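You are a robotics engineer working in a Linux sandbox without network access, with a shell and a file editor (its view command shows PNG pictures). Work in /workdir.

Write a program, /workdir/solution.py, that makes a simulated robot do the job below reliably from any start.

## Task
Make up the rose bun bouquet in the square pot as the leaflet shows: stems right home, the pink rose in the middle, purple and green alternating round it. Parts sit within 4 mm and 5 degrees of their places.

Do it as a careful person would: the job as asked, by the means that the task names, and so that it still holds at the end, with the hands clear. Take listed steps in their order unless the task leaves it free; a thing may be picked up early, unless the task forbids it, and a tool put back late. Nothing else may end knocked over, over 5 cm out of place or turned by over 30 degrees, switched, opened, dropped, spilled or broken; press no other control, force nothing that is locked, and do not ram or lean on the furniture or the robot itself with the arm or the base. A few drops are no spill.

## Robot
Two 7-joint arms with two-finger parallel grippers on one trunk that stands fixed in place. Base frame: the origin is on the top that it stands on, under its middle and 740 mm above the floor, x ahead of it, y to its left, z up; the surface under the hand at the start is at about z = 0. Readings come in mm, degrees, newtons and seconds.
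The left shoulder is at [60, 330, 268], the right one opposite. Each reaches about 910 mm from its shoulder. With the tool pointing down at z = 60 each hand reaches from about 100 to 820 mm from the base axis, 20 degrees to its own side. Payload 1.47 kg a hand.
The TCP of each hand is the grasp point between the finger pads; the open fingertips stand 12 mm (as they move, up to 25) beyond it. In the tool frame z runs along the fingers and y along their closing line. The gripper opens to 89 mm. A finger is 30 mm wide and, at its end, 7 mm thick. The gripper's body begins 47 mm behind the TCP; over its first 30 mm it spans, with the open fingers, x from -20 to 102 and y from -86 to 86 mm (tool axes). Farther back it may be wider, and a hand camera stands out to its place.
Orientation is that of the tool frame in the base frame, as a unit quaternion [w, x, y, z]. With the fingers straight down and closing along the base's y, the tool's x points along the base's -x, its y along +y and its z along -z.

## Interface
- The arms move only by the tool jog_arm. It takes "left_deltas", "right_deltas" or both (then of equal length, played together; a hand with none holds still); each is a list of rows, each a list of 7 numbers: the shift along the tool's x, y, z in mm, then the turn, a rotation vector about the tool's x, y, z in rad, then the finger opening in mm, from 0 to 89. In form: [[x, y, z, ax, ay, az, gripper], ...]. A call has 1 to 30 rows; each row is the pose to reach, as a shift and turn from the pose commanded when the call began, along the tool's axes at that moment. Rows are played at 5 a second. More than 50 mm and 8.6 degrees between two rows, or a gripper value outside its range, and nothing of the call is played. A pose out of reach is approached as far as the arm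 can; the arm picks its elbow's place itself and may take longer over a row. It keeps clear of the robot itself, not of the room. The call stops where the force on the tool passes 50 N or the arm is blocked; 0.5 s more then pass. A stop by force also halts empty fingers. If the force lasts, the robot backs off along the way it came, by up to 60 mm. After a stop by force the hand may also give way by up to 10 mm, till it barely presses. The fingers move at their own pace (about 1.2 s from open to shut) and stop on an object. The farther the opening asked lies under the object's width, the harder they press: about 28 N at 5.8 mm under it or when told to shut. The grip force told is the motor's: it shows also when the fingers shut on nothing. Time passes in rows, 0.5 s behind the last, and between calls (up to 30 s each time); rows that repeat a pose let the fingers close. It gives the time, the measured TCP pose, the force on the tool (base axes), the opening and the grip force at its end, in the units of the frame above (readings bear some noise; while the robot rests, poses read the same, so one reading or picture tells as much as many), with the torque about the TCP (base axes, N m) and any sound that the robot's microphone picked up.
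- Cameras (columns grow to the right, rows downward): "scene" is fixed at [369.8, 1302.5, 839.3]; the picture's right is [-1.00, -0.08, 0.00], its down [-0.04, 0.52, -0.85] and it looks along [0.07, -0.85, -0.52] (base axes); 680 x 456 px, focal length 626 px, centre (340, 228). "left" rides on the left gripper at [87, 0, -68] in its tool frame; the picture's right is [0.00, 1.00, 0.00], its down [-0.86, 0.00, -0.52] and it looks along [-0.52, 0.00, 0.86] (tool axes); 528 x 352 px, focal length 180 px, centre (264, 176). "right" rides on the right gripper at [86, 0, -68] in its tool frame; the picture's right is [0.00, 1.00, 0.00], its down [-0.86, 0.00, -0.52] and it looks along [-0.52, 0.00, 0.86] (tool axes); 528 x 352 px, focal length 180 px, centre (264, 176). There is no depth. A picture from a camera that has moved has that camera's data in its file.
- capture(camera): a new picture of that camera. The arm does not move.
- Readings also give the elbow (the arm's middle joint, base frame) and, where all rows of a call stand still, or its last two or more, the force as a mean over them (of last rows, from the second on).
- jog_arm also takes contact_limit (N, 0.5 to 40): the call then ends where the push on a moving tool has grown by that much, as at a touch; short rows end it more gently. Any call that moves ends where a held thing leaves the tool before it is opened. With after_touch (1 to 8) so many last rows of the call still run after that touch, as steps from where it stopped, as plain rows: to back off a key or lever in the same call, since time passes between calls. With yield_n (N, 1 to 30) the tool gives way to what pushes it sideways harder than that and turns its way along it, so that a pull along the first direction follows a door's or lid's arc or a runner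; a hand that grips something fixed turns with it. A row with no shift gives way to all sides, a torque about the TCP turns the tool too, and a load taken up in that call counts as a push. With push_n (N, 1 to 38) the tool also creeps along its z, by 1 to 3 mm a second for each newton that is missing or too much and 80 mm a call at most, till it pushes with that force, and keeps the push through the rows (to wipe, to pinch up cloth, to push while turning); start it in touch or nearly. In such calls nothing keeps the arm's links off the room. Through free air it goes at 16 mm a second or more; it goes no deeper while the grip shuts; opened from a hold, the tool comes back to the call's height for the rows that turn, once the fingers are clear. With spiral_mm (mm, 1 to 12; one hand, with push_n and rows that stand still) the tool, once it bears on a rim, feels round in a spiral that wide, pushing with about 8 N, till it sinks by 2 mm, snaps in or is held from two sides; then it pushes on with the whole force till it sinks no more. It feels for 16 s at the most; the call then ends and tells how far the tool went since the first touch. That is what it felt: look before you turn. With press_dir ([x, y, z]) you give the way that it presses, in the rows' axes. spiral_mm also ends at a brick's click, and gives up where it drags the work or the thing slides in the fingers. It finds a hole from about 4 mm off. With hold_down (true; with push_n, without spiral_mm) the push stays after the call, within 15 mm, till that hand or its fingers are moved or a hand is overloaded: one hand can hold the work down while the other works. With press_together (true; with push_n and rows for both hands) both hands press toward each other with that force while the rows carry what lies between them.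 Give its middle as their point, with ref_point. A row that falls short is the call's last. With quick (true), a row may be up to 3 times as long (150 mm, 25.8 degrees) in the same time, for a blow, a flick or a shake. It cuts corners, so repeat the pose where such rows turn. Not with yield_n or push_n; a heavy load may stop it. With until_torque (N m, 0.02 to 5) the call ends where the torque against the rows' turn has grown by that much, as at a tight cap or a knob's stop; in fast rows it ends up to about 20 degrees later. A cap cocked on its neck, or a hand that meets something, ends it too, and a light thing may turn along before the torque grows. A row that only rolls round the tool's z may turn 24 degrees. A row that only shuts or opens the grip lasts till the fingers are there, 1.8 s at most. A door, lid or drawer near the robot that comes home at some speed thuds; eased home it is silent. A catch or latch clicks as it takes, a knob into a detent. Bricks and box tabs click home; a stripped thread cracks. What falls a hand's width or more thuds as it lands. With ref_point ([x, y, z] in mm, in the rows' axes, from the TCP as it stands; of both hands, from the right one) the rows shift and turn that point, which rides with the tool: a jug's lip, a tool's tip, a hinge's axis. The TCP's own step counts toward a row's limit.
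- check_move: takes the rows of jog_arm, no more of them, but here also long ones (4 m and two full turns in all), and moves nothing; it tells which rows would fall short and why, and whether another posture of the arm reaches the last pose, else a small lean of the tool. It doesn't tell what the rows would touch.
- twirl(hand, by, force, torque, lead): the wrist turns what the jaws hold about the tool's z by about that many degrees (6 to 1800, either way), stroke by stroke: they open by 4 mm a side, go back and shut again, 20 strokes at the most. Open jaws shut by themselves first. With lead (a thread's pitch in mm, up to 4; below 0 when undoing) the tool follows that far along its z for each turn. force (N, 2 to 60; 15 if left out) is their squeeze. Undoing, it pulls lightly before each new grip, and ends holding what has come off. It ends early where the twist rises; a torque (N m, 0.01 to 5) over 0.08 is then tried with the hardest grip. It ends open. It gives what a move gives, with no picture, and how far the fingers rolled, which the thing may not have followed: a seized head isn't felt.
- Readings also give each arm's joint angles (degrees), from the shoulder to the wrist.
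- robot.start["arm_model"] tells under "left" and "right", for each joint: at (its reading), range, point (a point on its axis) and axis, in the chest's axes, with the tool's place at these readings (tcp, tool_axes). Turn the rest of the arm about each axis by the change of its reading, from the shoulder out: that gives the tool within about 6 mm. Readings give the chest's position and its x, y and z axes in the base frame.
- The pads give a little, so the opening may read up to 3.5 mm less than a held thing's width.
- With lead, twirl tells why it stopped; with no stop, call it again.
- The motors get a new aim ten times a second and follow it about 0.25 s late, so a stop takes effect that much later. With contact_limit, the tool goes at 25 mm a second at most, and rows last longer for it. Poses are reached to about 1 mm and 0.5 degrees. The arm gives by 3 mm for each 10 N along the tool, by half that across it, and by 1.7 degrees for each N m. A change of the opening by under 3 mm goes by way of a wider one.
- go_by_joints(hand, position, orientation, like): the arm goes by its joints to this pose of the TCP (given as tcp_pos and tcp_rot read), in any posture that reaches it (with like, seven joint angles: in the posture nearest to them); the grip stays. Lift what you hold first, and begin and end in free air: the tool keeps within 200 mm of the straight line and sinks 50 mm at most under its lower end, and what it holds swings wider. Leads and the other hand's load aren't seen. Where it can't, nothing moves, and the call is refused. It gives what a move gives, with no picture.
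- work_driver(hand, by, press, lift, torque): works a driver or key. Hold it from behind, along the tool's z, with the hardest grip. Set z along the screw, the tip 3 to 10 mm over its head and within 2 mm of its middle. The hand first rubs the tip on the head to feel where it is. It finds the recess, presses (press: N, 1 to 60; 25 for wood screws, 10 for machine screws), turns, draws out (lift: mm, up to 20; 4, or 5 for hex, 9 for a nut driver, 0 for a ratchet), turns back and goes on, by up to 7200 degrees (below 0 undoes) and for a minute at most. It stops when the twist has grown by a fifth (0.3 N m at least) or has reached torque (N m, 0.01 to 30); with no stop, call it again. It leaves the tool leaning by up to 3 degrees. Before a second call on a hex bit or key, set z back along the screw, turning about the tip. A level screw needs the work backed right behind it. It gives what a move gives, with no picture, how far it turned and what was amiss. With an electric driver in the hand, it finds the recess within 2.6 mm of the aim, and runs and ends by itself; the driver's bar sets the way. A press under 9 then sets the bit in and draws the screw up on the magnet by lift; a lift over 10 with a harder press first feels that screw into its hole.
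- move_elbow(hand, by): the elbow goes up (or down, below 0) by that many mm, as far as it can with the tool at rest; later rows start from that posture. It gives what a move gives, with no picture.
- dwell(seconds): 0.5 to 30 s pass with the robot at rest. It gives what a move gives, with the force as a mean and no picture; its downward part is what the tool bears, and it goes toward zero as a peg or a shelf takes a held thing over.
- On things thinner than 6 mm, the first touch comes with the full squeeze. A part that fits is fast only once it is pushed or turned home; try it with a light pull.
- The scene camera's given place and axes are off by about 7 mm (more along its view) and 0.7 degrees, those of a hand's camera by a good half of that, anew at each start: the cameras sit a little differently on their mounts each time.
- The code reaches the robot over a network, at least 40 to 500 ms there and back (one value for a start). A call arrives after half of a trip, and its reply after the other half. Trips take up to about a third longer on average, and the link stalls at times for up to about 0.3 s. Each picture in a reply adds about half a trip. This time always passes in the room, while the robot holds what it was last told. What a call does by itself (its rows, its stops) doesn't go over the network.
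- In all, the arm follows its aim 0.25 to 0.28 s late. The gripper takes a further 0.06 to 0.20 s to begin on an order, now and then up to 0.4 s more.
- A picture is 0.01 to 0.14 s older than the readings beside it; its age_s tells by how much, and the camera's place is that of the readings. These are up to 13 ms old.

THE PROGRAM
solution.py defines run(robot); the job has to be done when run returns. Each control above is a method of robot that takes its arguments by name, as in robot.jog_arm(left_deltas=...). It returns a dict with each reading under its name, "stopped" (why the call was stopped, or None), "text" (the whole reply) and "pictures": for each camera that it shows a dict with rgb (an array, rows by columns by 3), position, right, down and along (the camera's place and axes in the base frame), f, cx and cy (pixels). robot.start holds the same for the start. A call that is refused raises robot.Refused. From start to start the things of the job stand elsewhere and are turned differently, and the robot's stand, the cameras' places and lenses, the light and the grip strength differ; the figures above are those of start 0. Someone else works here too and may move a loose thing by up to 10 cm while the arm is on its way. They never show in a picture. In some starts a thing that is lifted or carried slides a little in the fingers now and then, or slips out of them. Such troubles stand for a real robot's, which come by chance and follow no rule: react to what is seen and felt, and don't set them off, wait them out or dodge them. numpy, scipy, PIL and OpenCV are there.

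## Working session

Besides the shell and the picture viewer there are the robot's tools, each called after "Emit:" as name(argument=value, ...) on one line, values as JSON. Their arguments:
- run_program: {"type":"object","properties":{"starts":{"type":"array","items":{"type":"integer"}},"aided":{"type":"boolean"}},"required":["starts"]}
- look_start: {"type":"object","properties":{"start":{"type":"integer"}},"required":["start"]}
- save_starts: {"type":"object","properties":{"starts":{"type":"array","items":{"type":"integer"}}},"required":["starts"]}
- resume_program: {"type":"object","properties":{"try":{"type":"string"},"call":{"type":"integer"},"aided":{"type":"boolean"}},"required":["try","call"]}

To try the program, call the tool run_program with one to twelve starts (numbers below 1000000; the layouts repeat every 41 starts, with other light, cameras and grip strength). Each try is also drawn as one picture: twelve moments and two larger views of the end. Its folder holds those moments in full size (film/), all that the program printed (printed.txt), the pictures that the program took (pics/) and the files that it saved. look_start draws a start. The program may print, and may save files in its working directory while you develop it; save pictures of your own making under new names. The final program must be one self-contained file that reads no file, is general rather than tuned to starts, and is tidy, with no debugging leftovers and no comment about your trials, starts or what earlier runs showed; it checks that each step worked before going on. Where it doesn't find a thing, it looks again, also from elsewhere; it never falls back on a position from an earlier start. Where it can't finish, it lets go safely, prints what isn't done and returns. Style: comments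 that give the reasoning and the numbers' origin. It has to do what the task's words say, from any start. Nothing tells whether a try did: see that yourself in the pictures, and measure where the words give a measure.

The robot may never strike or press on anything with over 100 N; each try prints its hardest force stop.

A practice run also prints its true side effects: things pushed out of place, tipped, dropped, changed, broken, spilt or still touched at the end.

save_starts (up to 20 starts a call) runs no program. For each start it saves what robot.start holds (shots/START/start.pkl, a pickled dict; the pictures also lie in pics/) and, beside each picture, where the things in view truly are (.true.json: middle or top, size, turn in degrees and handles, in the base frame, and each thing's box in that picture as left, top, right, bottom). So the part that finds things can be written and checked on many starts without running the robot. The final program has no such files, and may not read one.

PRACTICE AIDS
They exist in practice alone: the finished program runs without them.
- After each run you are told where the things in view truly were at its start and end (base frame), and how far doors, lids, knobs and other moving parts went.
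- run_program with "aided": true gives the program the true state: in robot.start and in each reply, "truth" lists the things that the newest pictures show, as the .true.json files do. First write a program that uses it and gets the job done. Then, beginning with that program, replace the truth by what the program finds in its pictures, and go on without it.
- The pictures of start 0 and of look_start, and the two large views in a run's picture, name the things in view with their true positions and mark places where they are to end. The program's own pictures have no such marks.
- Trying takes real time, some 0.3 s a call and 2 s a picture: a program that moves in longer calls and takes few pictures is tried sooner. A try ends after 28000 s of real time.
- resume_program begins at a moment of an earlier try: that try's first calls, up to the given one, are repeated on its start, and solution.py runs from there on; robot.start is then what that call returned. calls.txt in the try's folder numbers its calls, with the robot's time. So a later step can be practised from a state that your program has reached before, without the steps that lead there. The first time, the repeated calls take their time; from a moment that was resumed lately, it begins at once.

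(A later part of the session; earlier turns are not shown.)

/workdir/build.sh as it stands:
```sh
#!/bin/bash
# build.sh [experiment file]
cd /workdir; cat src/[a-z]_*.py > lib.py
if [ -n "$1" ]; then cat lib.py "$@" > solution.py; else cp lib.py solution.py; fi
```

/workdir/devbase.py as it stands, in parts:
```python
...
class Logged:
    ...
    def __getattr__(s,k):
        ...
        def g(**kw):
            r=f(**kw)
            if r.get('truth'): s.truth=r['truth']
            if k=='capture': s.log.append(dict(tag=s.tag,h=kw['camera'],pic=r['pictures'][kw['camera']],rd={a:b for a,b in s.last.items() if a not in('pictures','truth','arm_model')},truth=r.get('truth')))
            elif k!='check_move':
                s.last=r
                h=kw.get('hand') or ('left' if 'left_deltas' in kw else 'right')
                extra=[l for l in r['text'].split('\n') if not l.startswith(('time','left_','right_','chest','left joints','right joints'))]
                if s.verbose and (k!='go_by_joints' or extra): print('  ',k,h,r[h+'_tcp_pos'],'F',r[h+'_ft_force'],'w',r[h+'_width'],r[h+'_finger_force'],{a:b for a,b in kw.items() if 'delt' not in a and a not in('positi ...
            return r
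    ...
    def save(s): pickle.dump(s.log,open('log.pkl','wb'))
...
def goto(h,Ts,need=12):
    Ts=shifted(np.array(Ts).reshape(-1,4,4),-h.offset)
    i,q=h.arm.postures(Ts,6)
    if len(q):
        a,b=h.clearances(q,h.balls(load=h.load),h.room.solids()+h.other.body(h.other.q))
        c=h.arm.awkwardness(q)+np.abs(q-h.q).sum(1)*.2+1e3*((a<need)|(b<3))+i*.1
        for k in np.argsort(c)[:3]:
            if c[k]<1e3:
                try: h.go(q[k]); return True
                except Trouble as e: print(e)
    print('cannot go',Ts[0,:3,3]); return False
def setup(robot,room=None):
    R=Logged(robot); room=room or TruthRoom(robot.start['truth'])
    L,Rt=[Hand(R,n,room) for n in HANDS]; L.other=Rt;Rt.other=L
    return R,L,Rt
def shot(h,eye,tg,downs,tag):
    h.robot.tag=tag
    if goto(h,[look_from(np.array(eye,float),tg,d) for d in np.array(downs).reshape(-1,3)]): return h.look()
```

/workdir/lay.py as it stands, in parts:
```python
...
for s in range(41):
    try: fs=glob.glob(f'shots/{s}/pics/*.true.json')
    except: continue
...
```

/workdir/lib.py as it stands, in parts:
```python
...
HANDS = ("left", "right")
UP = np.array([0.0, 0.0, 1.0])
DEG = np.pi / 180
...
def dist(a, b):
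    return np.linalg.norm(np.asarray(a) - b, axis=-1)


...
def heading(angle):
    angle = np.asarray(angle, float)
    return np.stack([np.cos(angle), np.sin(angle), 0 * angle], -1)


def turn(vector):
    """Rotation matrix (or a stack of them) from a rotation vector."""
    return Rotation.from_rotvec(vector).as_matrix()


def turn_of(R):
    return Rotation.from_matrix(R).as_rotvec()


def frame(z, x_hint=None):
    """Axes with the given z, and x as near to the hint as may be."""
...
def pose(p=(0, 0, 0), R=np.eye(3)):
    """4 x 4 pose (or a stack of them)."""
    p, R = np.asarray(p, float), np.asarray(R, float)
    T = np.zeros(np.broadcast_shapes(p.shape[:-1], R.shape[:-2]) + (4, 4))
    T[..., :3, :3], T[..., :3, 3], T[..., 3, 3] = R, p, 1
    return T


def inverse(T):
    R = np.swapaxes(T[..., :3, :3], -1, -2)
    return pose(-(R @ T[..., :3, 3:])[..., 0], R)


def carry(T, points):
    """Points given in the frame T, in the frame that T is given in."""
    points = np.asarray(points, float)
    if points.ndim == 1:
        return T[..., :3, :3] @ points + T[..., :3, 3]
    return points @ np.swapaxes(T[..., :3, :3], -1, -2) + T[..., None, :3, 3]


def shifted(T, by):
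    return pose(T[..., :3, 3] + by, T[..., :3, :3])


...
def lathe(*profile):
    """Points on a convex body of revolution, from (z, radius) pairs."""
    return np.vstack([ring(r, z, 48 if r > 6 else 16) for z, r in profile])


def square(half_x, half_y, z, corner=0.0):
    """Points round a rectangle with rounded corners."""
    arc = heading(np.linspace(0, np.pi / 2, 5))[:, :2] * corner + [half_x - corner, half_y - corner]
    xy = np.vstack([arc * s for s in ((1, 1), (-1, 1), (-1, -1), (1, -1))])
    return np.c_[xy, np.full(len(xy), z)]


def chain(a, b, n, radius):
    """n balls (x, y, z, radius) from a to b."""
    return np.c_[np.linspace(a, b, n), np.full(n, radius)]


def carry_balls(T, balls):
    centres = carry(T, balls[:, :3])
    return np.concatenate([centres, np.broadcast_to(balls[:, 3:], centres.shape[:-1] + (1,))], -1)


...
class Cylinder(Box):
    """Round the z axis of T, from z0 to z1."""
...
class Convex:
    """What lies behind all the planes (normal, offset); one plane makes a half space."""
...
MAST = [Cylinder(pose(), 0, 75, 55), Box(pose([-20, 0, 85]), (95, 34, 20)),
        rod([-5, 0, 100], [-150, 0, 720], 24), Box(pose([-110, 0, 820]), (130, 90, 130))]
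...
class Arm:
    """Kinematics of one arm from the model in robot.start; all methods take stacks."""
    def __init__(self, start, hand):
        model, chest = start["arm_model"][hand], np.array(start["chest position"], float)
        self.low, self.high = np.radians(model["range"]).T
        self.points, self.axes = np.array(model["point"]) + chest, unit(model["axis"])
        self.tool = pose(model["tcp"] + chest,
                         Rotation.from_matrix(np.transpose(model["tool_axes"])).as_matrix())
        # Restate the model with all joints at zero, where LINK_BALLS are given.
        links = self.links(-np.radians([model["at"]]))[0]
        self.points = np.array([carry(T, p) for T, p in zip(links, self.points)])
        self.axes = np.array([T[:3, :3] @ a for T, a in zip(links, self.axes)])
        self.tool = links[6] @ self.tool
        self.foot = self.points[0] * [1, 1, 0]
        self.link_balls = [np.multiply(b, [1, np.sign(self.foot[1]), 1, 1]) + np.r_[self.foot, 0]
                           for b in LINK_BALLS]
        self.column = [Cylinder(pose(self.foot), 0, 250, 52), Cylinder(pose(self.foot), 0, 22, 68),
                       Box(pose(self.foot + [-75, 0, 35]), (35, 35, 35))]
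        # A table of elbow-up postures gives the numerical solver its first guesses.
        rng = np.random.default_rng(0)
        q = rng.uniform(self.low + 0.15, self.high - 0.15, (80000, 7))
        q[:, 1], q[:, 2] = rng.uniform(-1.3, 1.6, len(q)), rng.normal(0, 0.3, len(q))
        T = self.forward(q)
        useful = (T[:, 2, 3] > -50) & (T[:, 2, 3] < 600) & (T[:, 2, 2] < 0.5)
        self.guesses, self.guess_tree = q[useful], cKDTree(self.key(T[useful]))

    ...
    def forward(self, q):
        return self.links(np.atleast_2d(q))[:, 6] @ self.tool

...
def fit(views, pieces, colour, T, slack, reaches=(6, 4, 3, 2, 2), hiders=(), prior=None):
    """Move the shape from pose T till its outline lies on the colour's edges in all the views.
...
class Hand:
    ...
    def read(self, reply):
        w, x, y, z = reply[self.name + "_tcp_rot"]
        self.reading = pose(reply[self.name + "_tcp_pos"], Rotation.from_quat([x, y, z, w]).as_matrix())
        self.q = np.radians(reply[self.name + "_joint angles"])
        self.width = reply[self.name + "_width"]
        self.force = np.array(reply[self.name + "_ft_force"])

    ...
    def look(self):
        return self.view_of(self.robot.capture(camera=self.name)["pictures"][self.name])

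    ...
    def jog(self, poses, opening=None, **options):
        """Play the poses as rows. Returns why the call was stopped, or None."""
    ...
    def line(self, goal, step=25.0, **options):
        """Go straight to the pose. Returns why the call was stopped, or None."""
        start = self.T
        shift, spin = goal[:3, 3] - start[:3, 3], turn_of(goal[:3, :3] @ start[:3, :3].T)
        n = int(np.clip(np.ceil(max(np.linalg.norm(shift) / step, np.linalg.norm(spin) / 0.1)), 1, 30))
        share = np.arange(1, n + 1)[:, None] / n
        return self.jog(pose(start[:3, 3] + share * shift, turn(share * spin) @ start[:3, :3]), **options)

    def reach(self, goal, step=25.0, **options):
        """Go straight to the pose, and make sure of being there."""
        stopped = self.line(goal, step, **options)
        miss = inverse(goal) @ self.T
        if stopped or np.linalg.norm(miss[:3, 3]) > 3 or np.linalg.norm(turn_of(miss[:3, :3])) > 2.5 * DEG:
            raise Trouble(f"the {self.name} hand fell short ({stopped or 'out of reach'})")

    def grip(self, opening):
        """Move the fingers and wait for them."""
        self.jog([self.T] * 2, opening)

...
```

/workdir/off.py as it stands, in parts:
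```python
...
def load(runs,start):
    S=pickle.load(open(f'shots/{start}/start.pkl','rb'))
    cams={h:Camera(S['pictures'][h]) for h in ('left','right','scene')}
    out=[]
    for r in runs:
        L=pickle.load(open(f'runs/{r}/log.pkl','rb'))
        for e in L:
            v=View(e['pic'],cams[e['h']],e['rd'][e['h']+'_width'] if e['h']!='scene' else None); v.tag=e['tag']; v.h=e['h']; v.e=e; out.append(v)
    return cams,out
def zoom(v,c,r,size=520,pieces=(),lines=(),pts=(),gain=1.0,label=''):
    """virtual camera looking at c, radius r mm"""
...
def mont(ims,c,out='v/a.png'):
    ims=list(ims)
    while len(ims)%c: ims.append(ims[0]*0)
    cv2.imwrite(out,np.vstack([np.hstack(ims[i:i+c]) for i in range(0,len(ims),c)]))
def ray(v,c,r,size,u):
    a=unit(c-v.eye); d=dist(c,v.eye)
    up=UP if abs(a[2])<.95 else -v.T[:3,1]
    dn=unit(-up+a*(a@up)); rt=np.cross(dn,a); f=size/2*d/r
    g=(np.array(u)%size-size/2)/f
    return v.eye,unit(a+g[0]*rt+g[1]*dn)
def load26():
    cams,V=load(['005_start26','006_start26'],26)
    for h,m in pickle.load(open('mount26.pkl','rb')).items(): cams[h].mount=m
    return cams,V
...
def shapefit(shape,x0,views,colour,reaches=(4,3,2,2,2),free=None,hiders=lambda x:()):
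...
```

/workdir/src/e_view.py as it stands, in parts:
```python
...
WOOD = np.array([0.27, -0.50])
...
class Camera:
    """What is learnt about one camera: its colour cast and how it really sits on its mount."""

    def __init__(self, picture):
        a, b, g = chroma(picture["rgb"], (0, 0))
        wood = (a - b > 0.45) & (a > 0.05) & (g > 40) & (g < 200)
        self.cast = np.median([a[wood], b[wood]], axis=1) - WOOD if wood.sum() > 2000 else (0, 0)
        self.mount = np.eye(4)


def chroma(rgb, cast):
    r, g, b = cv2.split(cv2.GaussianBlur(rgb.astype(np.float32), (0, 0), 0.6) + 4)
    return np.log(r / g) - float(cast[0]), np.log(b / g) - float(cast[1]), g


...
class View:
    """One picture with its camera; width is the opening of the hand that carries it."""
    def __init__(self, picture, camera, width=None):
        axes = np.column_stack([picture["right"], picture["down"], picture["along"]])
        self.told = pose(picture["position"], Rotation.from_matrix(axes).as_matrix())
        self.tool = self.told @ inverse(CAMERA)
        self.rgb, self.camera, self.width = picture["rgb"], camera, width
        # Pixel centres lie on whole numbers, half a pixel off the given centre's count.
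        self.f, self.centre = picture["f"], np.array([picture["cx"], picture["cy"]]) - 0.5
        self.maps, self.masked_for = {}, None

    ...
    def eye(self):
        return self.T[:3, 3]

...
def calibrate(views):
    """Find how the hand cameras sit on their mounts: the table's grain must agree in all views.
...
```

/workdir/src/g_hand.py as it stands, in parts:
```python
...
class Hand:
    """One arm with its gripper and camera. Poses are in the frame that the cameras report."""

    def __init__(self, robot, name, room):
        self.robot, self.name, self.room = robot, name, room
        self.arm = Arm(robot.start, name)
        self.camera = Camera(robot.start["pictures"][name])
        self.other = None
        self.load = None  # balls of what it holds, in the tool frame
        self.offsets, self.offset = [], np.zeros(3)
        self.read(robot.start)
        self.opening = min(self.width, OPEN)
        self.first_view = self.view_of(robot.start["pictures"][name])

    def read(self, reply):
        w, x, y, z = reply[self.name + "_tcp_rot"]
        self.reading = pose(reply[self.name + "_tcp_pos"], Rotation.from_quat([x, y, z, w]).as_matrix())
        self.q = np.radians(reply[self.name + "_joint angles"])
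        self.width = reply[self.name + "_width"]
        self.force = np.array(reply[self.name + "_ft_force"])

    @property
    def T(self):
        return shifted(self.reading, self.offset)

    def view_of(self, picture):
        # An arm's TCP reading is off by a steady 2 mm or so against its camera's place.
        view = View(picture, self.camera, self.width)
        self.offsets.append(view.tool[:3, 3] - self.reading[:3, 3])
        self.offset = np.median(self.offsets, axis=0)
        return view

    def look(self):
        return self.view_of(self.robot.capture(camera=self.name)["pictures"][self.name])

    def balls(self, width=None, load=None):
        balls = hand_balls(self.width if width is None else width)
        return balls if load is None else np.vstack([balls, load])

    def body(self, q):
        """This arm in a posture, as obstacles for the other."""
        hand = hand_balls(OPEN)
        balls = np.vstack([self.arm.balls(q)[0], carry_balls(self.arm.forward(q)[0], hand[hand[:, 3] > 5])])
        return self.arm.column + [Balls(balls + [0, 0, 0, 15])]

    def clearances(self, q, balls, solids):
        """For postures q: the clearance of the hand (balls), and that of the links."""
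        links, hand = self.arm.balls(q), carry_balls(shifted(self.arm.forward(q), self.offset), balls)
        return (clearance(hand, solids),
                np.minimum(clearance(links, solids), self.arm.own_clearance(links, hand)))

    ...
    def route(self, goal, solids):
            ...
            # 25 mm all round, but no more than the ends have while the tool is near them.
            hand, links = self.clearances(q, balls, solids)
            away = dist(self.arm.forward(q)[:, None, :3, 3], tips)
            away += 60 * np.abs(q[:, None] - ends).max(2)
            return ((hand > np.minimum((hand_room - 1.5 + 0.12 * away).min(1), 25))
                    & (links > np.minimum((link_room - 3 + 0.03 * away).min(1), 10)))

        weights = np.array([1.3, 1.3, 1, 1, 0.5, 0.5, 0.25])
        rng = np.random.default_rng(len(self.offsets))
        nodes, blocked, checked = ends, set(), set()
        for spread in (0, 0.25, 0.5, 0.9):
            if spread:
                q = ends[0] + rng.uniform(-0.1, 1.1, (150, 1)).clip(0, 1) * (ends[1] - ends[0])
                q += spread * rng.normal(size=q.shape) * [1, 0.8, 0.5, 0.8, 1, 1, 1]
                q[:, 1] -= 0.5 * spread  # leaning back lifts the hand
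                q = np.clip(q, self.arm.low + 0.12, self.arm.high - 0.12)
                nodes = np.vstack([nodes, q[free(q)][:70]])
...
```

View /workdir/v/a.png

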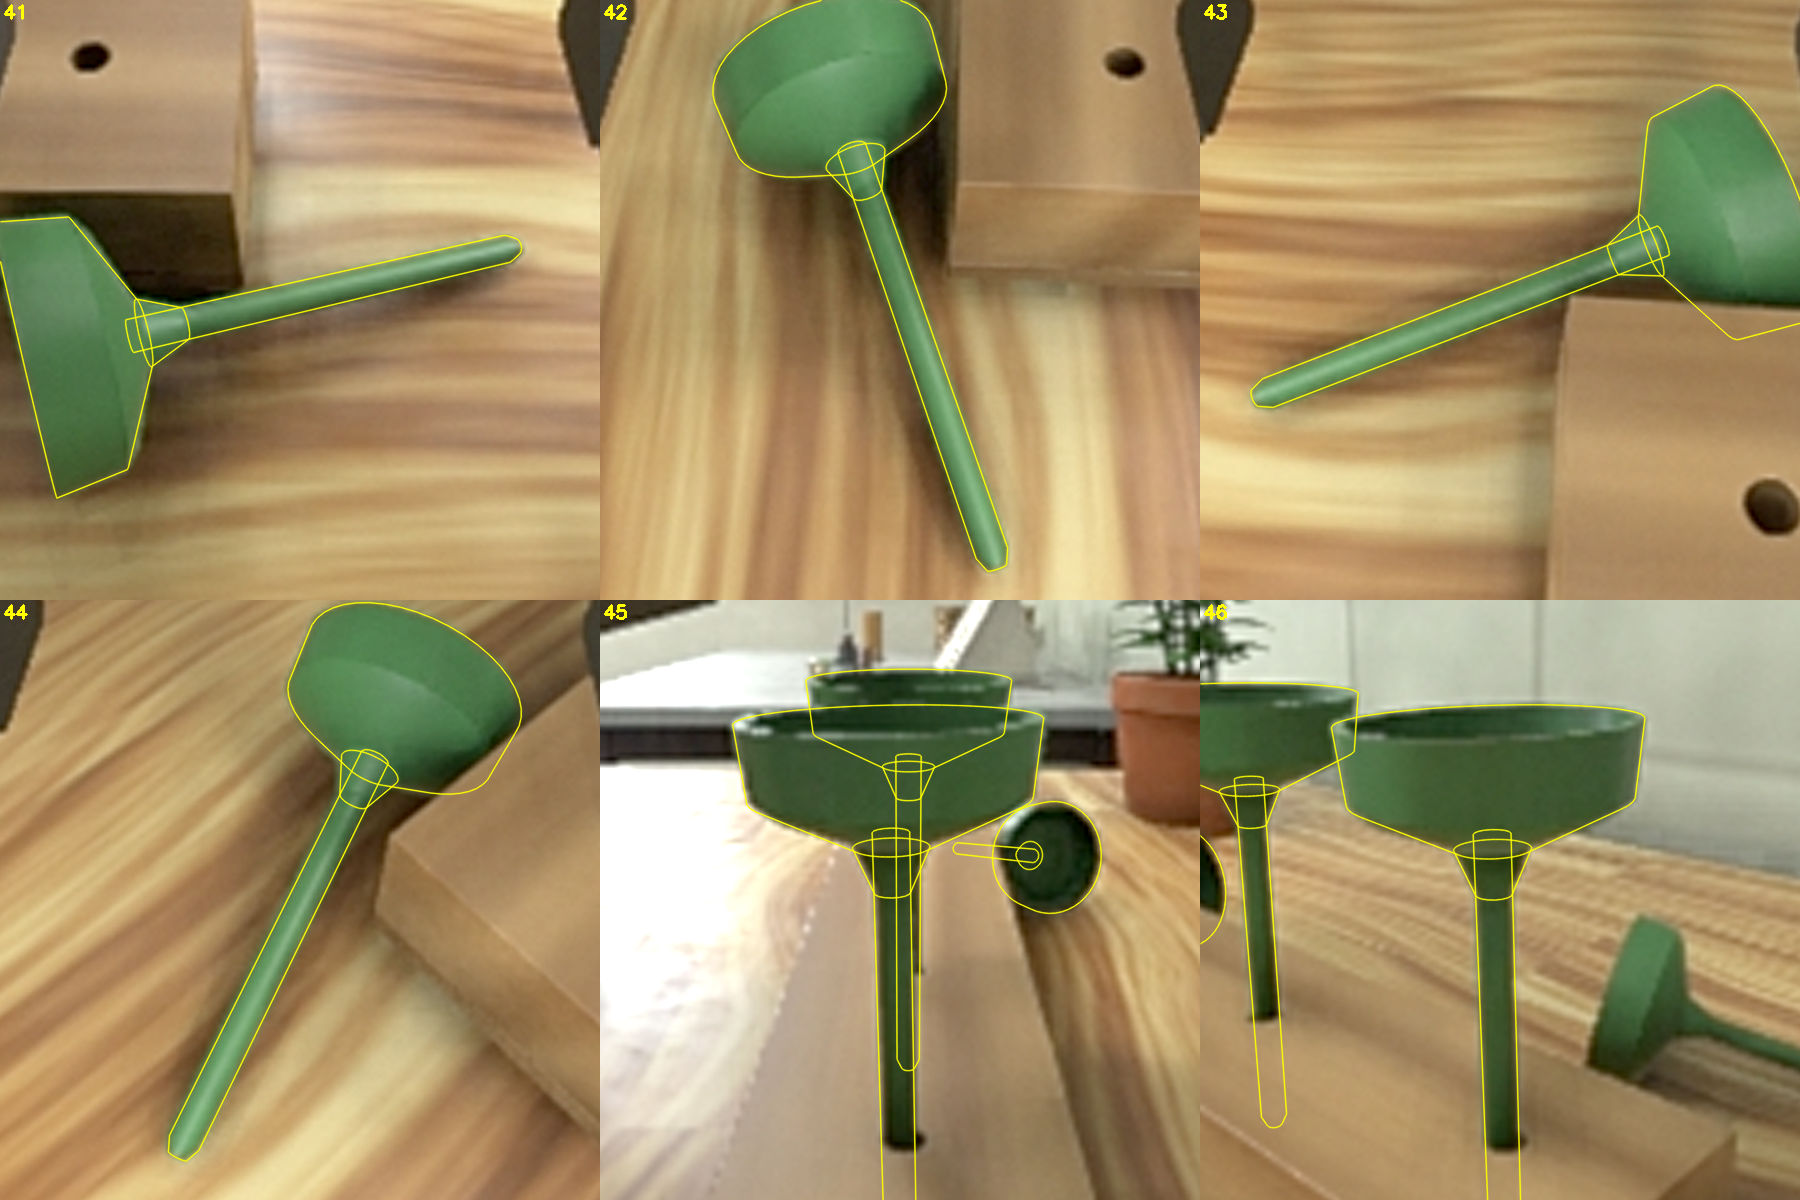

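```bash
cd /workdir; python3 - <<'E'
import re
s=open('src/e_view.py').read()
s=s.replace('''    def __init__(self, picture):
        a, b, g = chroma(picture["rgb"], (0, 0))
        wood = (a - b > 0.45) & (a > 0.05) & (g > 40) & (g < 200)
        self.cast = np.median([a[wood], b[wood]], axis=1) - WOOD if wood.sum() > 2000 else (0, 0)
        self.mount = np.eye(4)
''','''    def __init__(self, picture, tcp=None):
        a, b, g = chroma(picture["rgb"], (0, 0))
        wood = (a - b > 0.45) & (a > 0.05) & (g > 40) & (g < 200)
        self.cast = np.median([a[wood], b[wood]], axis=1) - WOOD if wood.sum() > 2000 else (0, 0)
        self.mount = np.eye(4)
        # A hand camera's told place is off by a steady few mm against the reading of the TCP.
        self.offset = np.zeros(3)
        if tcp is not None:
            self.offset = tcp - View(picture, self).tool[:3, 3]
''')
s=s.replace('''pose(picture["position"], Rotation''','''pose(picture["position"] + camera.offset, Rotation''')
open('src/e_view.py','w').write(s)
s=open('off.py').read()
s=s.replace("Camera(S['pictures'][h])","Camera(S['pictures'][h],S.get(h+'_tcp_pos'))")
open('off.py','w').write(s)
E
./build.sh
cat > t1.py <<'E'
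from off import *
cams,V=load(['005_start26','006_start26'],26)
print([c.offset for c in cams.values()])
use=[v for v in V if v.tag in('cal','holder','pot','rose','stem')]
print(calibrate(use))
for h in HANDS: print(cams[h].mount[:3,3],300*turn_of(cams[h].mount[:3,:3]))
pickle.dump({h:cams[h].mount for h in HANDS},open('mount26.pkl','wb'))
def holder(x):
    T=pose([x['x'],x['y'],0],turn(UP*x['yaw']*DEG))
    return [carry(T,p) for p in (np.vstack([square(x['P'],x['P'],x['z0'],x['c']),square(x['P'],x['P'],x['z1'],x['c'])]),
     lathe((x['H'],26.3),(x['H']-13.3,25),(x['H']-22.7,7)),lathe((12,x['r']),(140,x['r'])))]
def leaves(x):
    T=pose([x['x'],x['y'],0],turn(UP*x['yaw']*DEG)); out=[]
    prof=[(12,12,3),(20,50,11),(35,80,18),(55,94,17),(79,92,1)]
    for k in range(4):
        for a,b in zip(prof,prof[1:]):
            out.append(carry(T@pose(R=turn(UP*k*np.pi/2)),np.array([(r+d,s*w,z+e) for r,z,w in (a,b) for s in(-1,1) for d,e in((-3,3),(3,-3))],float)))
    return out
x=dict(x=278,y=321,yaw=163.3,P=42,z0=3,z1=12,c=4,H=163,r=3.8)
vs=[V[i] for i in (37,38,39,40,45,46,42,6,7,8,9,10)]
x,E=shapefit(holder,x,vs,'stem',(3,2,2),hiders=leaves)
P=holder(x)
ims=[zoom(V[i],np.r_[278,321,70],100,600,P+leaves(x),label=i,gain=1.5) for i in (38,45,46)]
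def pot(x):
    T=pose([x['x'],x['y'],0],turn(UP*x['yaw']*DEG))
    return [carry(T,np.vstack([square(x['b'],x['b'],0,x['c']),square(x['a'],x['a'],x['H'],x['c'])]))]
y=dict(x=264,y=85,yaw=-51,a=50,b=46,H=87,c=6)
vs=[V[i] for i in (40,0,1,2,3,4,5,26,24,25,33,34,35,36)]
y,E=shapefit(pot,y,vs,'white',(3,2,2))
T=pose([y['x'],y['y'],0],turn(UP*y['yaw']*DEG))
sq=lambda h,z:carry(T,np.array([(h,h,z),(-h,h,z),(-h,-h,z),(h,-h,z)]))
ims+=[zoom(V[i],np.r_[264,85,45],85,600,pot(y),[sq(45,87),sq(44,20)],label=i,gain=1.) for i in (40,26,5)]
mont(ims,3)
E
python3 t1.py
```

```text
[array([ 0.22, -2.29, -0.17]), array([-0.36, -0.19,  0.25]), array([0., 0., 0.])]
{<lib.Camera object at 0x7f9642136a50>: np.int64(2230), <lib.Camera object at 0x7f9627890050>: np.int64(580)}
[-2.03 -1.26 -1.88] [-1.25 -0.47 -1.41]
[-1.94  2.3   0.4 ] [-0.71 -2.26  0.31]
{'x': 277.79, 'y': 320.75, 'yaw': 162.78, 'P': 41.81, 'z0': 2.24, 'z1': 11.73, 'c': 5.99, 'H': 162.38, 'r': 4.22} n 1375 mad 0.24
{'x': 263.2, 'y': 85.28, 'yaw': -50.7, 'a': 50.09, 'b': 44.04, 'H': 85.96, 'c': 7.74} n 2097 mad 0.18
```

View /workdir/v/a.png

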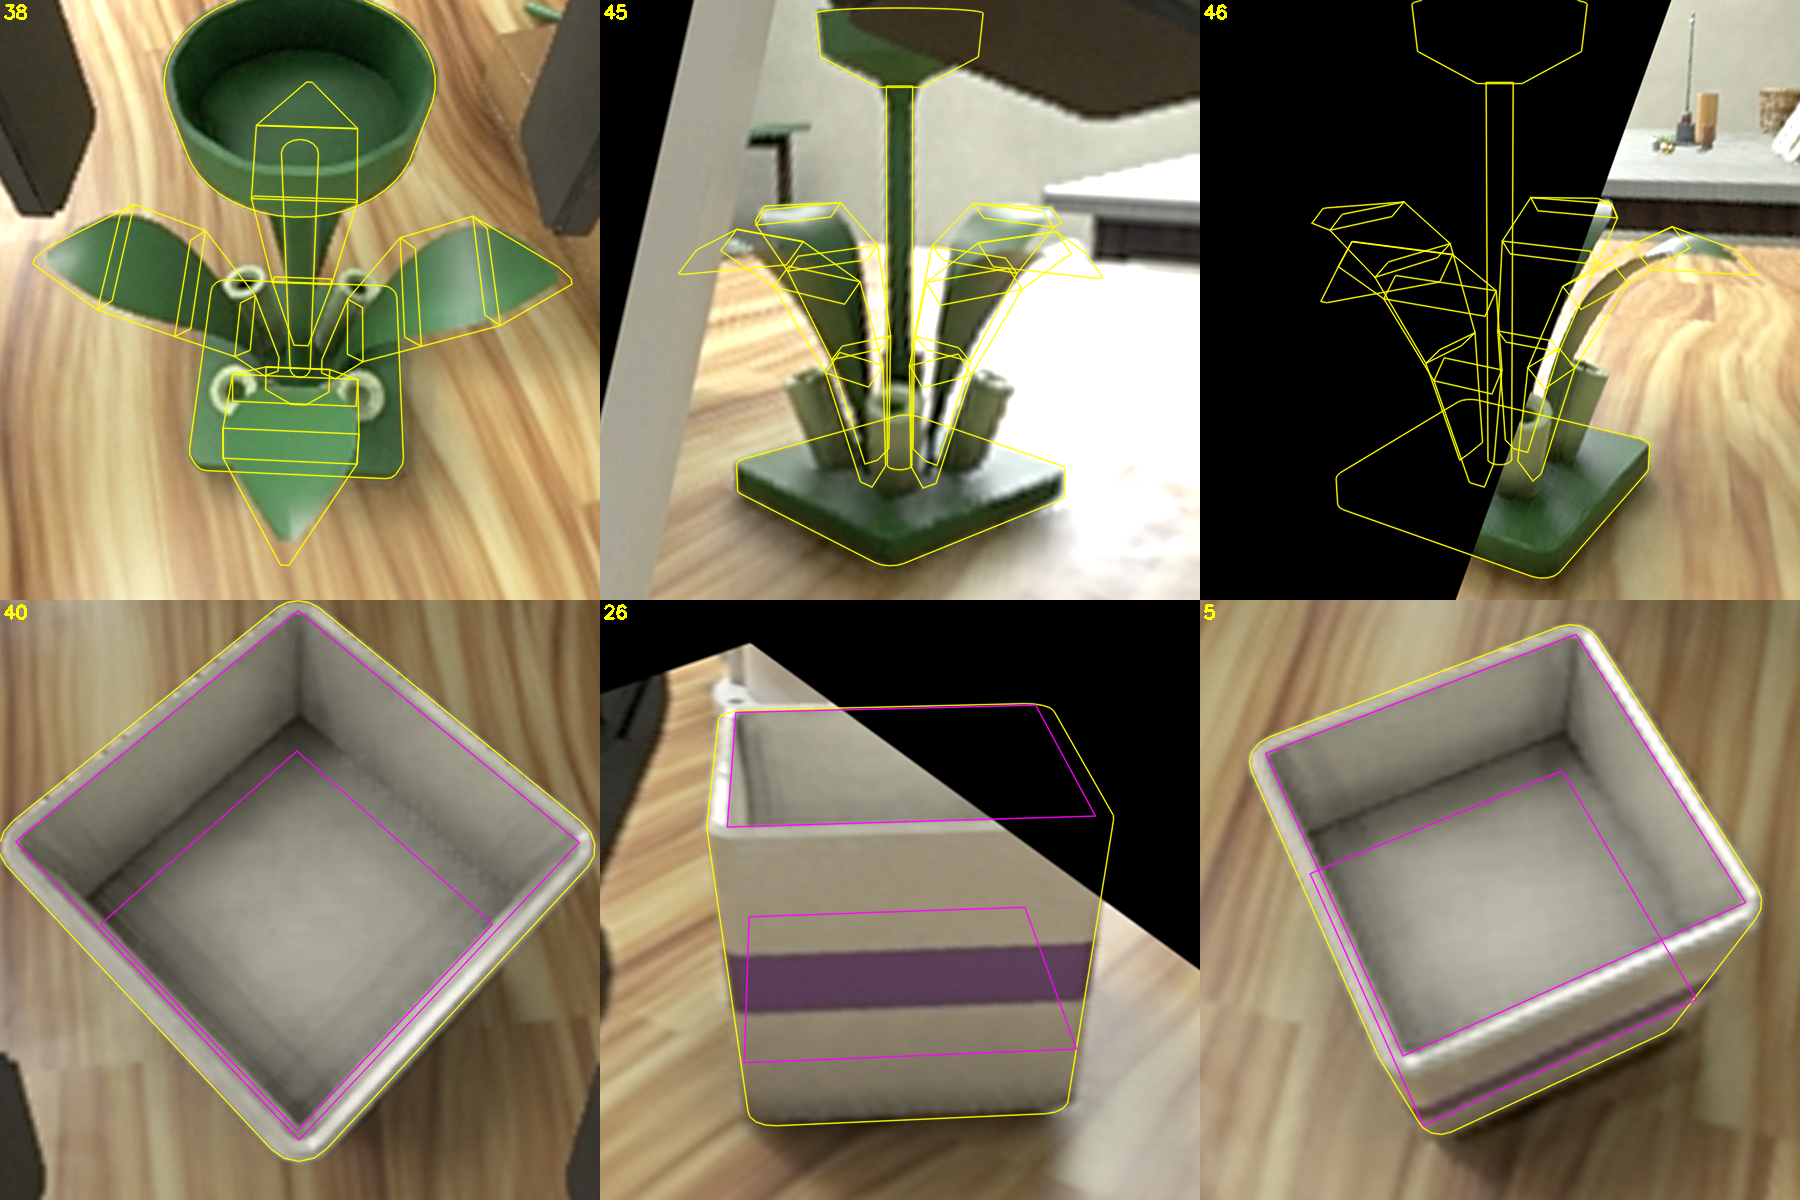

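```bash
cd /workdir; cat > t1.py <<'E'
from off import *
cams,V=load26()
T=pose([263.2,85.28,0],turn(UP*-50.7*DEG))
rs=[ray(V[40],np.r_[264,85,45],85,600,(300,116)),ray(V[5],np.r_[264,85,45],85,600,(366,137))]
for e,d in rs:
    for z in (30,35,40,45): print(z,carry(inverse(T),e+d*(z-e[2])/d[2]))
cams['right'].mount=np.eye(4)
print(calibrate([v for v in V if v.h=='right']),cams['right'].mount[:3,3],300*turn_of(cams['right'].mount[:3,:3]))
zs=(0,4,10,17,24,30,36,40)
def rose(x):
    return [carry(pose([x['x'],x['y'],8]),lathe(*[(z,x['r%d'%z]) for z in zs]))]
x=dict(x=399,y=-222,**{'r%d'%z:r for z,r in zip(zs,(12,17,20,21,20,17,12,7))})
vs=V[26:33]
x,E=shapefit(rose,x,vs,'pink',(4,3,2,2))
ims=[zoom(v,np.r_[399,-222,29],35,450,rose(x),label=i,gain=1.2) for i,v in enumerate(vs)]
ims+=[zoom(V[27],np.r_[450,-150,29],35,450,rose({**x,'x':450,'y':-150}),gain=1.2),zoom(V[29],np.r_[347,-294,29],35,450,rose({**x,'x':347,'y':-294}),gain=1.2),zoom(V[31],np.r_[347,-294,29],35,450,rose({**x,'x':347,'y':-294}),gain=1.2),zoom(V[31],np.r_[441,-299,29],35,450,rose({**x,'x':441,'y':-299}),gain=1.2),zoom(V[46],np.r_[137,-27,21],35,450,gain=1.2)]
mont(ims,4)
E
python3 t1.py
```

```text
30 [-48.36  49.94  30.  ]
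35 [-46.11  47.62  35.  ]
40 [-43.86  45.3   40.  ]
45 [-41.61  42.97  45.  ]
30 [-49.25  47.56  30.  ]
35 [-46.34  45.79  35.  ]
40 [-43.44  44.03  40.  ]
45 [-40.53  42.26  45.  ]
{<lib.Camera object at 0x7f00dd9c3ed0>: np.int64(567)} [-1.75  1.91  0.6 ] [-0.98 -2.42  0.5 ]
{'x': 399.14, 'y': -221.88, 'r0': 12.0, 'r4': 19.24, 'r10': 20.0, 'r17': 21.2, 'r24': 19.64, 'r30': 17.11, 'r36': 12.52, 'r40': 7.68} n 584 mad 0.65
```

View /workdir/v/a.png

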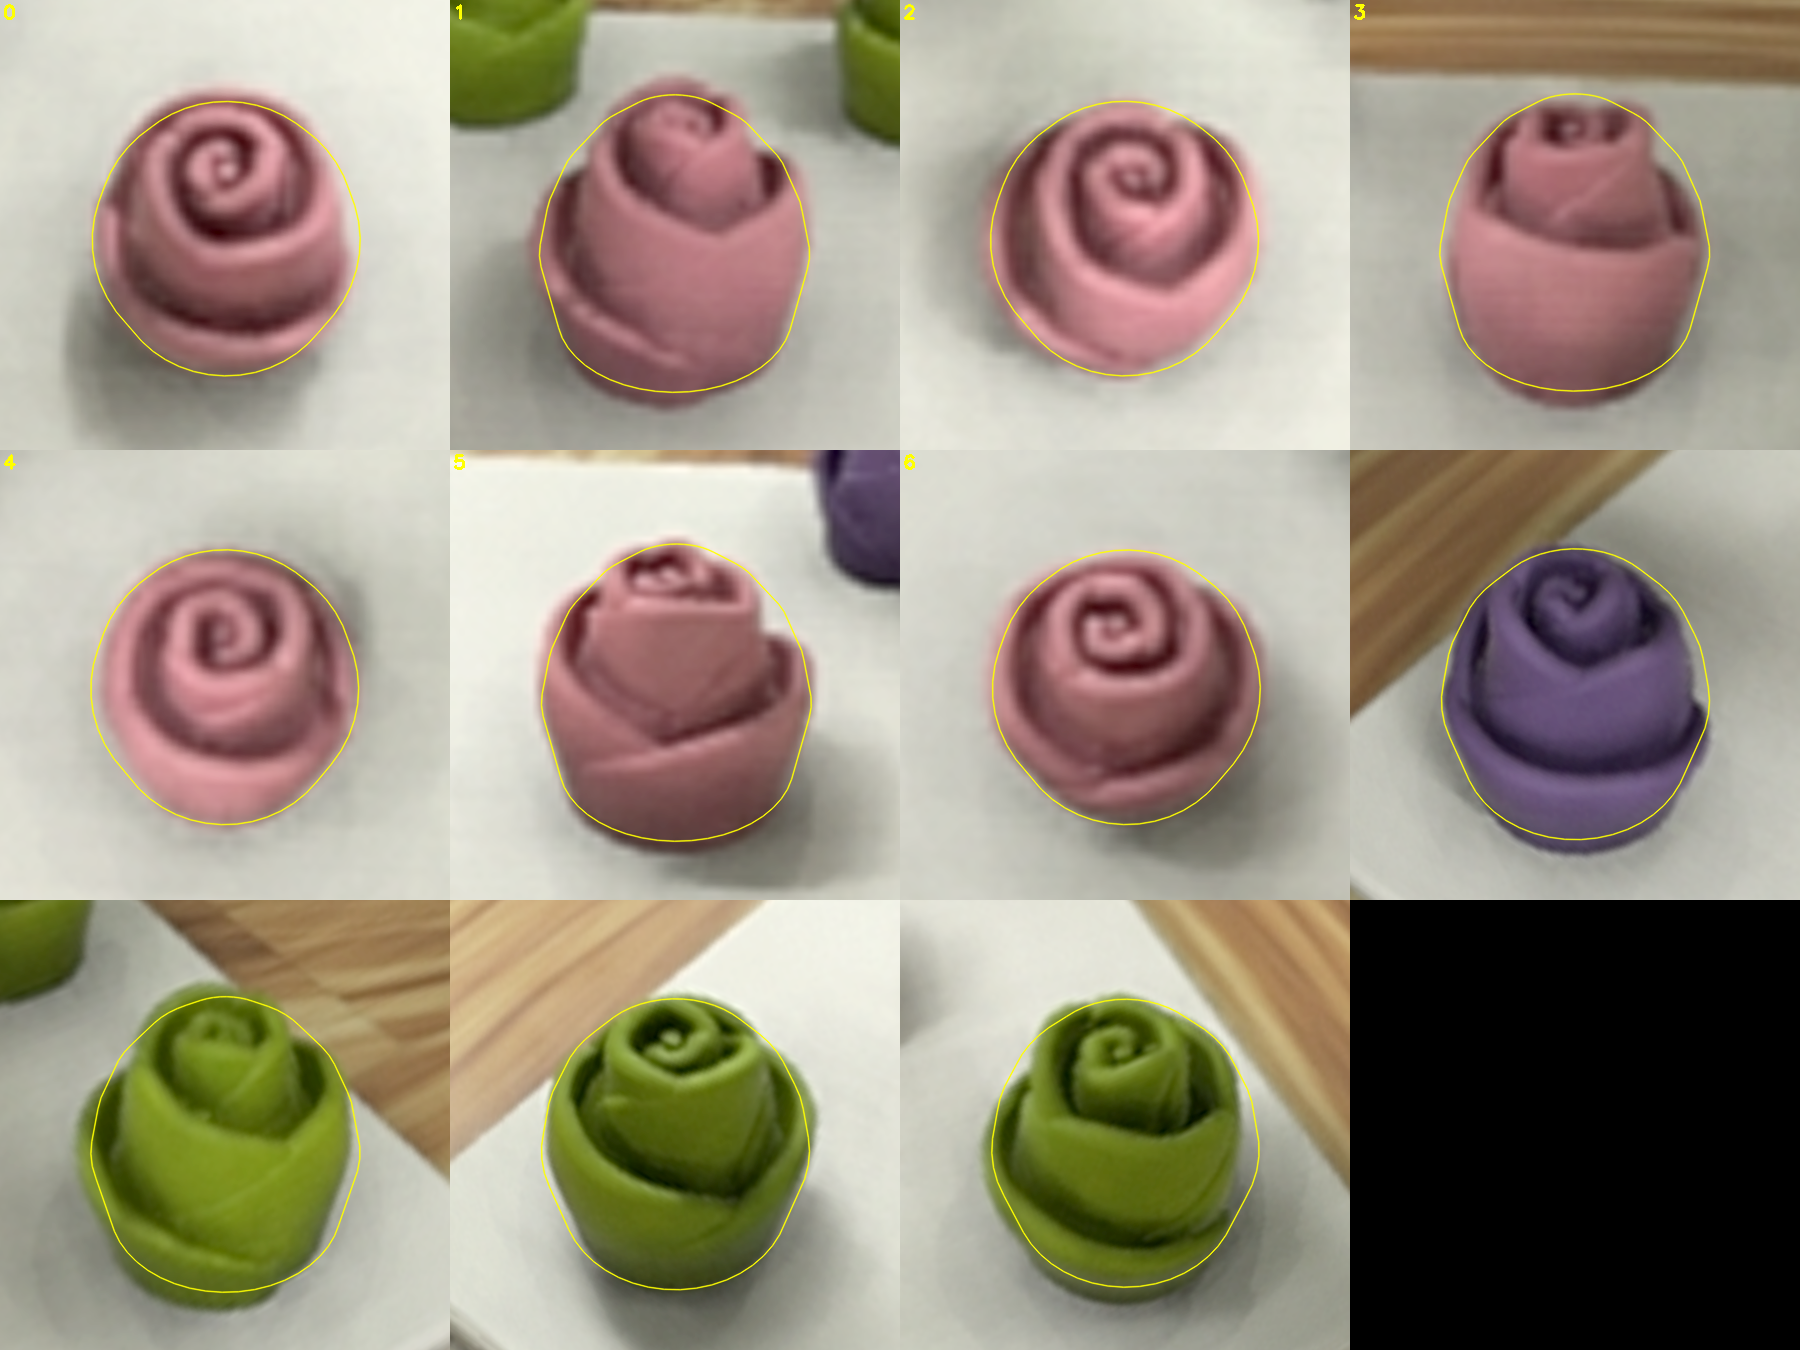

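```bash
cd /workdir; python3 - <<'E'
s=open('src/g_hand.py').read()
s=s.replace('''"""One arm with its gripper and camera. Poses are in the frame that the cameras report."""''','''"""One arm with its gripper and camera."""''')
s=s.replace('''Camera(robot.start["pictures"][name])''','''Camera(robot.start["pictures"][name], robot.start[name + "_tcp_pos"])''')
s=s.replace('''        self.offsets, self.offset = [], np.zeros(3)
''','')
s=s.replace('''self.view_of(robot.start["pictures"][name])''','''View(robot.start["pictures"][name], self.camera, self.width)''')
s=s.replace('self.reading = pose','self.T = pose')
a=s.index('    @property\n    def T'); b=s.index('    def look')
s=s[:a]+s[b:]
s=s.replace('''return self.view_of(self.robot.capture(camera=self.name)["pictures"][self.name])''','''return View(self.robot.capture(camera=self.name)["pictures"][self.name], self.camera, self.width)''')
s=s.replace('shifted(self.arm.forward(q), self.offset)','self.arm.forward(q)').replace('default_rng(len(self.offsets))','default_rng(0)')
open('src/g_hand.py','w').write(s)
s=open('devbase.py').read()
s=s.replace("shifted(np.array(Ts).reshape(-1,4,4),-h.offset)","np.array(Ts).reshape(-1,4,4)")
open('devbase.py','w').write(s)
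E
./build.sh; cat lay.py; cat > fake.py <<'E'
from off import *
import json,glob
exec(open('devbase.py').read())
def truth_of(s):
    seen={}
    for f in glob.glob(f'shots/{s}/pics/*.true.json'):
        for t in json.load(open(f))['things']: seen[(t['name'],tuple(t['centre']))]=t
    return [seen[k] for k in sorted(seen)]
class Fake:
    class Refused(Exception): pass
    def __init__(s,n):
        s.start=pickle.load(open(f'shots/{n}/start.pkl','rb')); s.start['truth']=truth_of(n)
        s.arm={h:Arm(s.start,h) for h in HANDS}; s.q={h:np.radians(s.start[h+'_joint angles']) for h in HANDS}; s.w={h:89. for h in HANDS}
    def reply(s):
        r=dict(stopped=None,text='')
        for h in HANDS:
            T=s.arm[h].forward(s.q[h])[0]; x,y,z,w=Rotation.from_matrix(T[:3,:3]).as_quat()
            r.update({h+'_tcp_pos':T[:3,3],h+'_tcp_rot':[w,x,y,z],h+'_joint angles':np.degrees(s.q[h]),h+'_width':s.w[h],h+'_ft_force':[0,0,0],h+'_finger_force':0})
        return r
    def go_by_joints(s,hand,position,orientation,like): s.q[hand]=np.radians(like); return s.reply()
    def capture(s,camera): return dict(pictures=s.start['pictures'],text='')
E
cat > t1.py <<'E'
from fake import *
R,L,G=setup(Fake(26))
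goto(G,pose([300,-480,400],frame(-UP,heading(2.5))))
H=np.array([278,321,0.])
old=Hand.route
def route(s,goal,solids):
    t=time.time()
    try: r=old(s,goal,solids); print('ok',len(r),round(time.time()-t,2)); return r
    except Trouble:
        print('fail',round(time.time()-t,2),s.clearances(np.array([s.q,goal]),s.balls(),solids),np.degrees(s.q),np.degrees(goal)); raise
Hand.route=route
for az in (163+45,163+135,163+90,163-45,163-90,163-135):
    d=heading(az*DEG)
    for r,z,t in((140,190,60),(170,120,90),(90,240,40)):
        shot(L,H+d*r+UP*z,H+UP*t,[-d+UP,d-UP,np.cross(d,UP),-np.cross(d,UP)],'holder')
E
python3 t1.py
```

```text
import json,glob,sys
for s in range(41):
    try: fs=glob.glob(f'shots/{s}/pics/*.true.json')
    except: continue
    if not fs: continue
    seen={}
    for f in fs:
        for t in json.load(open(f))['things']:
            seen[(t['name'],tuple(t['centre']))]=t
    print('---',s)
    for k in sorted(seen):
        t=seen[k]; print('  ',t['name'][:14].ljust(14),[int(x) for x in t['centre']],int(t['yaw']),t['tilt'], {a:b for a,b in t.items() if a not in('name','centre','yaw','tilt','box','size','foot_top_z')} or '', t['size'] if s<2 else '')
   go_by_joints right [ 300. -480.  400.] F [0, 0, 0] w 89.0 0 {'hand': 'right'} ['']
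cannot go [244.23 303.04 148.94]
cannot go [223.03 291.77 140.74]
fail 1.77 (array([40.  , 16.15]), array([40., 40.])) [  39.6  -15.5    8.   109.2    2.1   86.1 -132.8] [  -4.19  -47.96    4.67  165.03    7.02   69.17 -156.1 ]
no free way for the left arm
fail 1.6 (array([40.  , 16.15]), array([40. , 12.9])) [  39.6  -15.5    8.   109.2    2.1   86.1 -132.8] [ -33.1   -11.91   28.57  141.51 -169.93  -55.81   16.45]
no free way for the left arm
cannot go [267.19 315.25 162.59]
cannot go [295.96 287.23 148.94]
cannot go [307.23 266.03 140.74]
ok 2 0.09
   go_by_joints left [274.51  90.95 342.01] F [0, 0, 0] w 89.0 0 {'hand': 'left'} ['']
   go_by_joints left [283.74 310.2  162.59] F [0, 0, 0] w 89.0 0 {'hand': 'left'} ['']
cannot go [266.82 284.42 148.94]
cannot go [259.8  261.46 140.74]
ok 3 0.52
   go_by_joints left [194.75 -38.16 294.25] F [0, 0, 0] w 89.0 0 {'hand': 'left'} ['']
   go_by_joints left [261.65 251.72 193.17] F [0, 0, 0] w 89.0 0 {'hand': 'left'} ['']
   go_by_joints left [274.42 309.29 162.59] F [0, 0, 0] w 89.0 0 {'hand': 'left'} ['']
cannot go [260.04 354.77 148.94]
cannot go [248.77 375.97 140.74]
fail 0.6 (array([16.3, 16.3]), array([40., 40.])) [   5.26  -51.03   -6.21  167.3     2.     65.44 -106.44] [  3.47 -49.55   1.85 166.36  -4.79  66.98 124.65]
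no free way for the left arm
fail 0.54 (array([16.3, 16.3]), array([40., 40.])) [   5.26  -51.03   -6.21  167.3     2.     65.44 -106.44] [ -9.43 -50.98  14.59 166.34   5.62  67.05 115.22]
no free way for the left arm
fail 0.64 (array([16.3, 16.3]), array([40., 40.])) [   5.26  -51.03   -6.21  167.3     2.     65.44 -106.44] [-15.82 -52.52  20.84 166.17  10.95  67.81 110.36]
no free way for the left arm
cannot go [272.25 331.81 162.59]
cannot go [289.18 357.58 148.94]
cannot go [296.2  380.54 140.74]
fail 0.67 (array([16.3, 16.3]), array([40., 40.])) [   5.26  -51.03   -6.21  167.3     2.     65.44 -106.44] [  5.71 -53.27  -0.05 169.03  -7.64  63.08  82.07]
no free way for the left arm
fail 0.59 (array([16.3 , 16.28]), array([40., 40.])) [   5.26  -51.03   -6.21  167.3     2.     65.44 -106.44] [-19.55 -57.95  25.67 168.64  16.76  64.85  61.31]
no free way for the left arm
fail 0.87 (array([16.3, 16.3]), array([40.  , 25.09])) [   5.26  -51.03   -6.21  167.3     2.     65.44 -106.44] [ -67.5   -34.42   53.86  145.9  -153.35  -54.82 -140.35]
no free way for the left arm
cannot go [281.58 332.71 162.59]
cannot go [311.77 338.96 148.94]
cannot go [332.97 350.23 140.74]
fail 0.55 (array([16.3, 16.3]), array([40., 40.])) [   5.26  -51.03   -6.21  167.3     2.     65.44 -106.44] [ -5.81 -57.28  10.57 171.32   6.49  59.56  25.42]
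no free way for the left arm
fail 0.59 (array([16.3, 16.3]), array([40., 40.])) [   5.26  -51.03   -6.21  167.3     2.     65.44 -106.44] [ 13.91 -57.15 -10.42 171.02 -14.67  60.8   42.43]
no free way for the left arm
ok 4 0.23
   go_by_joints left [266.65 243.61 169.1 ] F [0, 0, 0] w 89.0 0 {'hand': 'left'} ['']
   go_by_joints left [348.46 312.15 289.43] F [0, 0, 0] w 89.0 0 {'hand': 'left'} ['']
   go_by_joints left [348.02 342.79 232.11] F [0, 0, 0] w 89.0 0 {'hand': 'left'} ['']
   go_by_joints left [288.8  326.75 162.59] F [0, 0, 0] w 89.0 0 {'hand': 'left'} ['']
```

```bash
cd /workdir; cat > src/b_parts.py <<'E'
# ------------------------------------------------------------------ the parts
# Sizes are measured by fitting outlines to calibrated pictures. Each part's frame has its origin
# in the middle of its lower end and z along its axis.

POT_TOP, POT_FLOOR, POT_HALF = 86.5, 40.0, 50.0
POT_SHAPE = [np.vstack([square(44.2, 44.2, 0, 7.5), square(POT_HALF, POT_HALF, 86, 7.5)])]

CUP_RADIUS, CUP_DEPTH = 26.0, 12.0


def cup(rim):
    return lathe((rim, 26.3), (rim - 13.3, 25), (rim - 22.7, 7))


STEM_LENGTH = 115.0
STEM_SHAPE = [cup(STEM_LENGTH), lathe((92.3, 7), (83.7, 3.35)), lathe((0, 2), (3, 3.35), (90, 3.35))]

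HOLDER_TOP = 162.5
SOCKET_TILT, SOCKET_DEPTH = 23 * DEG, 32.0
SOCKETS = [pose(heading(a) * 31.1 + 43.8 * UP,
                frame(heading(a) * np.sin(SOCKET_TILT) + UP * np.cos(SOCKET_TILT), heading(a)))
           for a in np.radians([45, 135, 225, 315])]
HOLDER_SHAPE = [cup(HOLDER_TOP), lathe((12, 4.2), (142, 4.2)),
                np.vstack([square(41.8, 41.8, 2.2, 6), square(41.8, 41.8, 11.7, 6)])]

ROSE_TOP = 41.0
ROSE_SHAPE = [lathe((0, 17.5), (6, 19.6), (17, 21.2), (26, 19.5), (36, 12.5), (40.5, 7))]


E
cat > x2.py <<'E'
def tr(R,name,near=None):
    c=[t for t in R.truth if name in t['name']]
    if near is not None: c.sort(key=lambda t:dist(t['centre'],near))
    return c[0]
def show(R,*names):
    R.capture(camera='scene')
    for t in R.truth:
        if any(n in t['name'] for n in names): print('     T',t['name'],t['centre'],t['yaw'],t['tilt'])
def down(p,az): return pose(p,frame(-UP,heading(az*DEG)))
def run(robot):
    R,L,G=setup(robot)
    goto(G,pose([300,-480,400],frame(-UP,heading(2.5))))
    L.camera.mount=pose([-2.03,-1.26,-1.88],turn(np.array([-1.25,-0.47,-1.41])/300))
    H=pose([277.8,320.8,0],turn(UP*162.8*DEG)); P=pose([263.6,85.2,0],turn(UP*-50.8*DEG))
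    g=down(H[:3,3]+UP*(HOLDER_TOP+4.6),162.8-90)
    goto(L,shifted(g,UP*90)); R.tag='pre'; L.look()
    L.reach(g); L.grip(54); L.grip(51); L.grip(48);L.grip(44); L.grip(0)
    L.reach(shifted(g,UP*120)); R.dwell(seconds=1); R.tag='held'; v=L.look()
    rel=inverse(g)@H
    T,share,n=fit([v],HOLDER_SHAPE,'stem',L.T@rel,(3,3,3,.1,.1,.1)); print('inhand',share,n,(inverse(rel)@inverse(L.T)@T))
    goal=P@pose(UP*POT_FLOOR,turn(UP*180*DEG))
    t=goal@inverse(rel)
    L.reach(shifted(t,UP*80)); L.look()
    L.reach(shifted(t,UP*50)); L.look()
    print(L.line(shifted(t,UP*-8),step=4,contact_limit=5)); print('z',L.T[2,3]-t[2,3])
    L.look(); L.grip(75); L.line(shifted(L.T,UP*90)); L.look(); show(R,'holder','pot')
    H=goal
    # stem
    L.room.S=[Convex([UP],[0])]+MAST+[Cylinder(P,0,205,30),Cylinder(P,0,135,80)]
    g=down(np.array([450.4,180,122.8+4.6]),150)
    goto(L,shifted(g,UP*100)); R.tag='prestem'; v=L.look()
    S,share,n=fit([v],STEM_SHAPE[:1],'stem',pose([452,179,8]),(2,2,.3,.02,.02,.001)); print(share,n,carry(S,UP*115))
    g=down(carry(S,UP*115)+4.6*UP,150)
    L.reach(g); L.grip(0); L.reach(shifted(g,UP*130)); R.dwell(seconds=1); R.tag='heldstem'; v=L.look()
    rel=pose(UP*119.6,np.diag([1,-1,-1.]))
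    T,share,n=fit([v],STEM_SHAPE,'stem',L.T@rel,(3,3,3,.1,.1,.001),(10,6,4,2,2)); rel=inverse(L.T)@T; print('inhand',share,n,rel)
    L.load=carry_balls(rel,chain((0,0,0),(0,0,110),12,4))
    sock=max([H@s for s in SOCKETS],key=lambda s:s[1,3]); ax=sock[:3,2]; print(sock)
    ts=[sock@pose(R=turn(UP*a*DEG))@inverse(rel) for a in (0,180,90,270)]
    ts.sort(key=lambda t:-t[:3,0]@sock[:3,0])
    t=ts[0]
    goto(L,shifted(t,ax*90),need=3); R.tag='presock'; L.look()
    L.reach(shifted(t,ax*15)); L.look()
    L.reach(shifted(t,ax*3)); L.look()
    for d in (4,8,14,20,26,30,34,38,42):
        s=L.line(shifted(t,-ax*d),step=2,contact_limit=6); R.dwell(seconds=.5)
        print(d,s,carry(inverse(sock),carry(L.T,rel[:3,3])),np.array(R.last['left_ft_force'])@sock[:3,:3])
        if s: break
    L.look(); show(R,'cupped')
    for f in (8,15):
        s=L.jog([L.T]*6,push_n=f); print(f,s,carry(inverse(sock),carry(L.T,rel[:3,3])),L.force@sock[:3,:3])
    L.look(); L.grip(66); L.line(shifted(L.T,ax*70)); L.look(); show(R,'cupped','holder','pot')
    R.save()
E
./build.sh devbase.py x2.py
```

```text
(no output)
```

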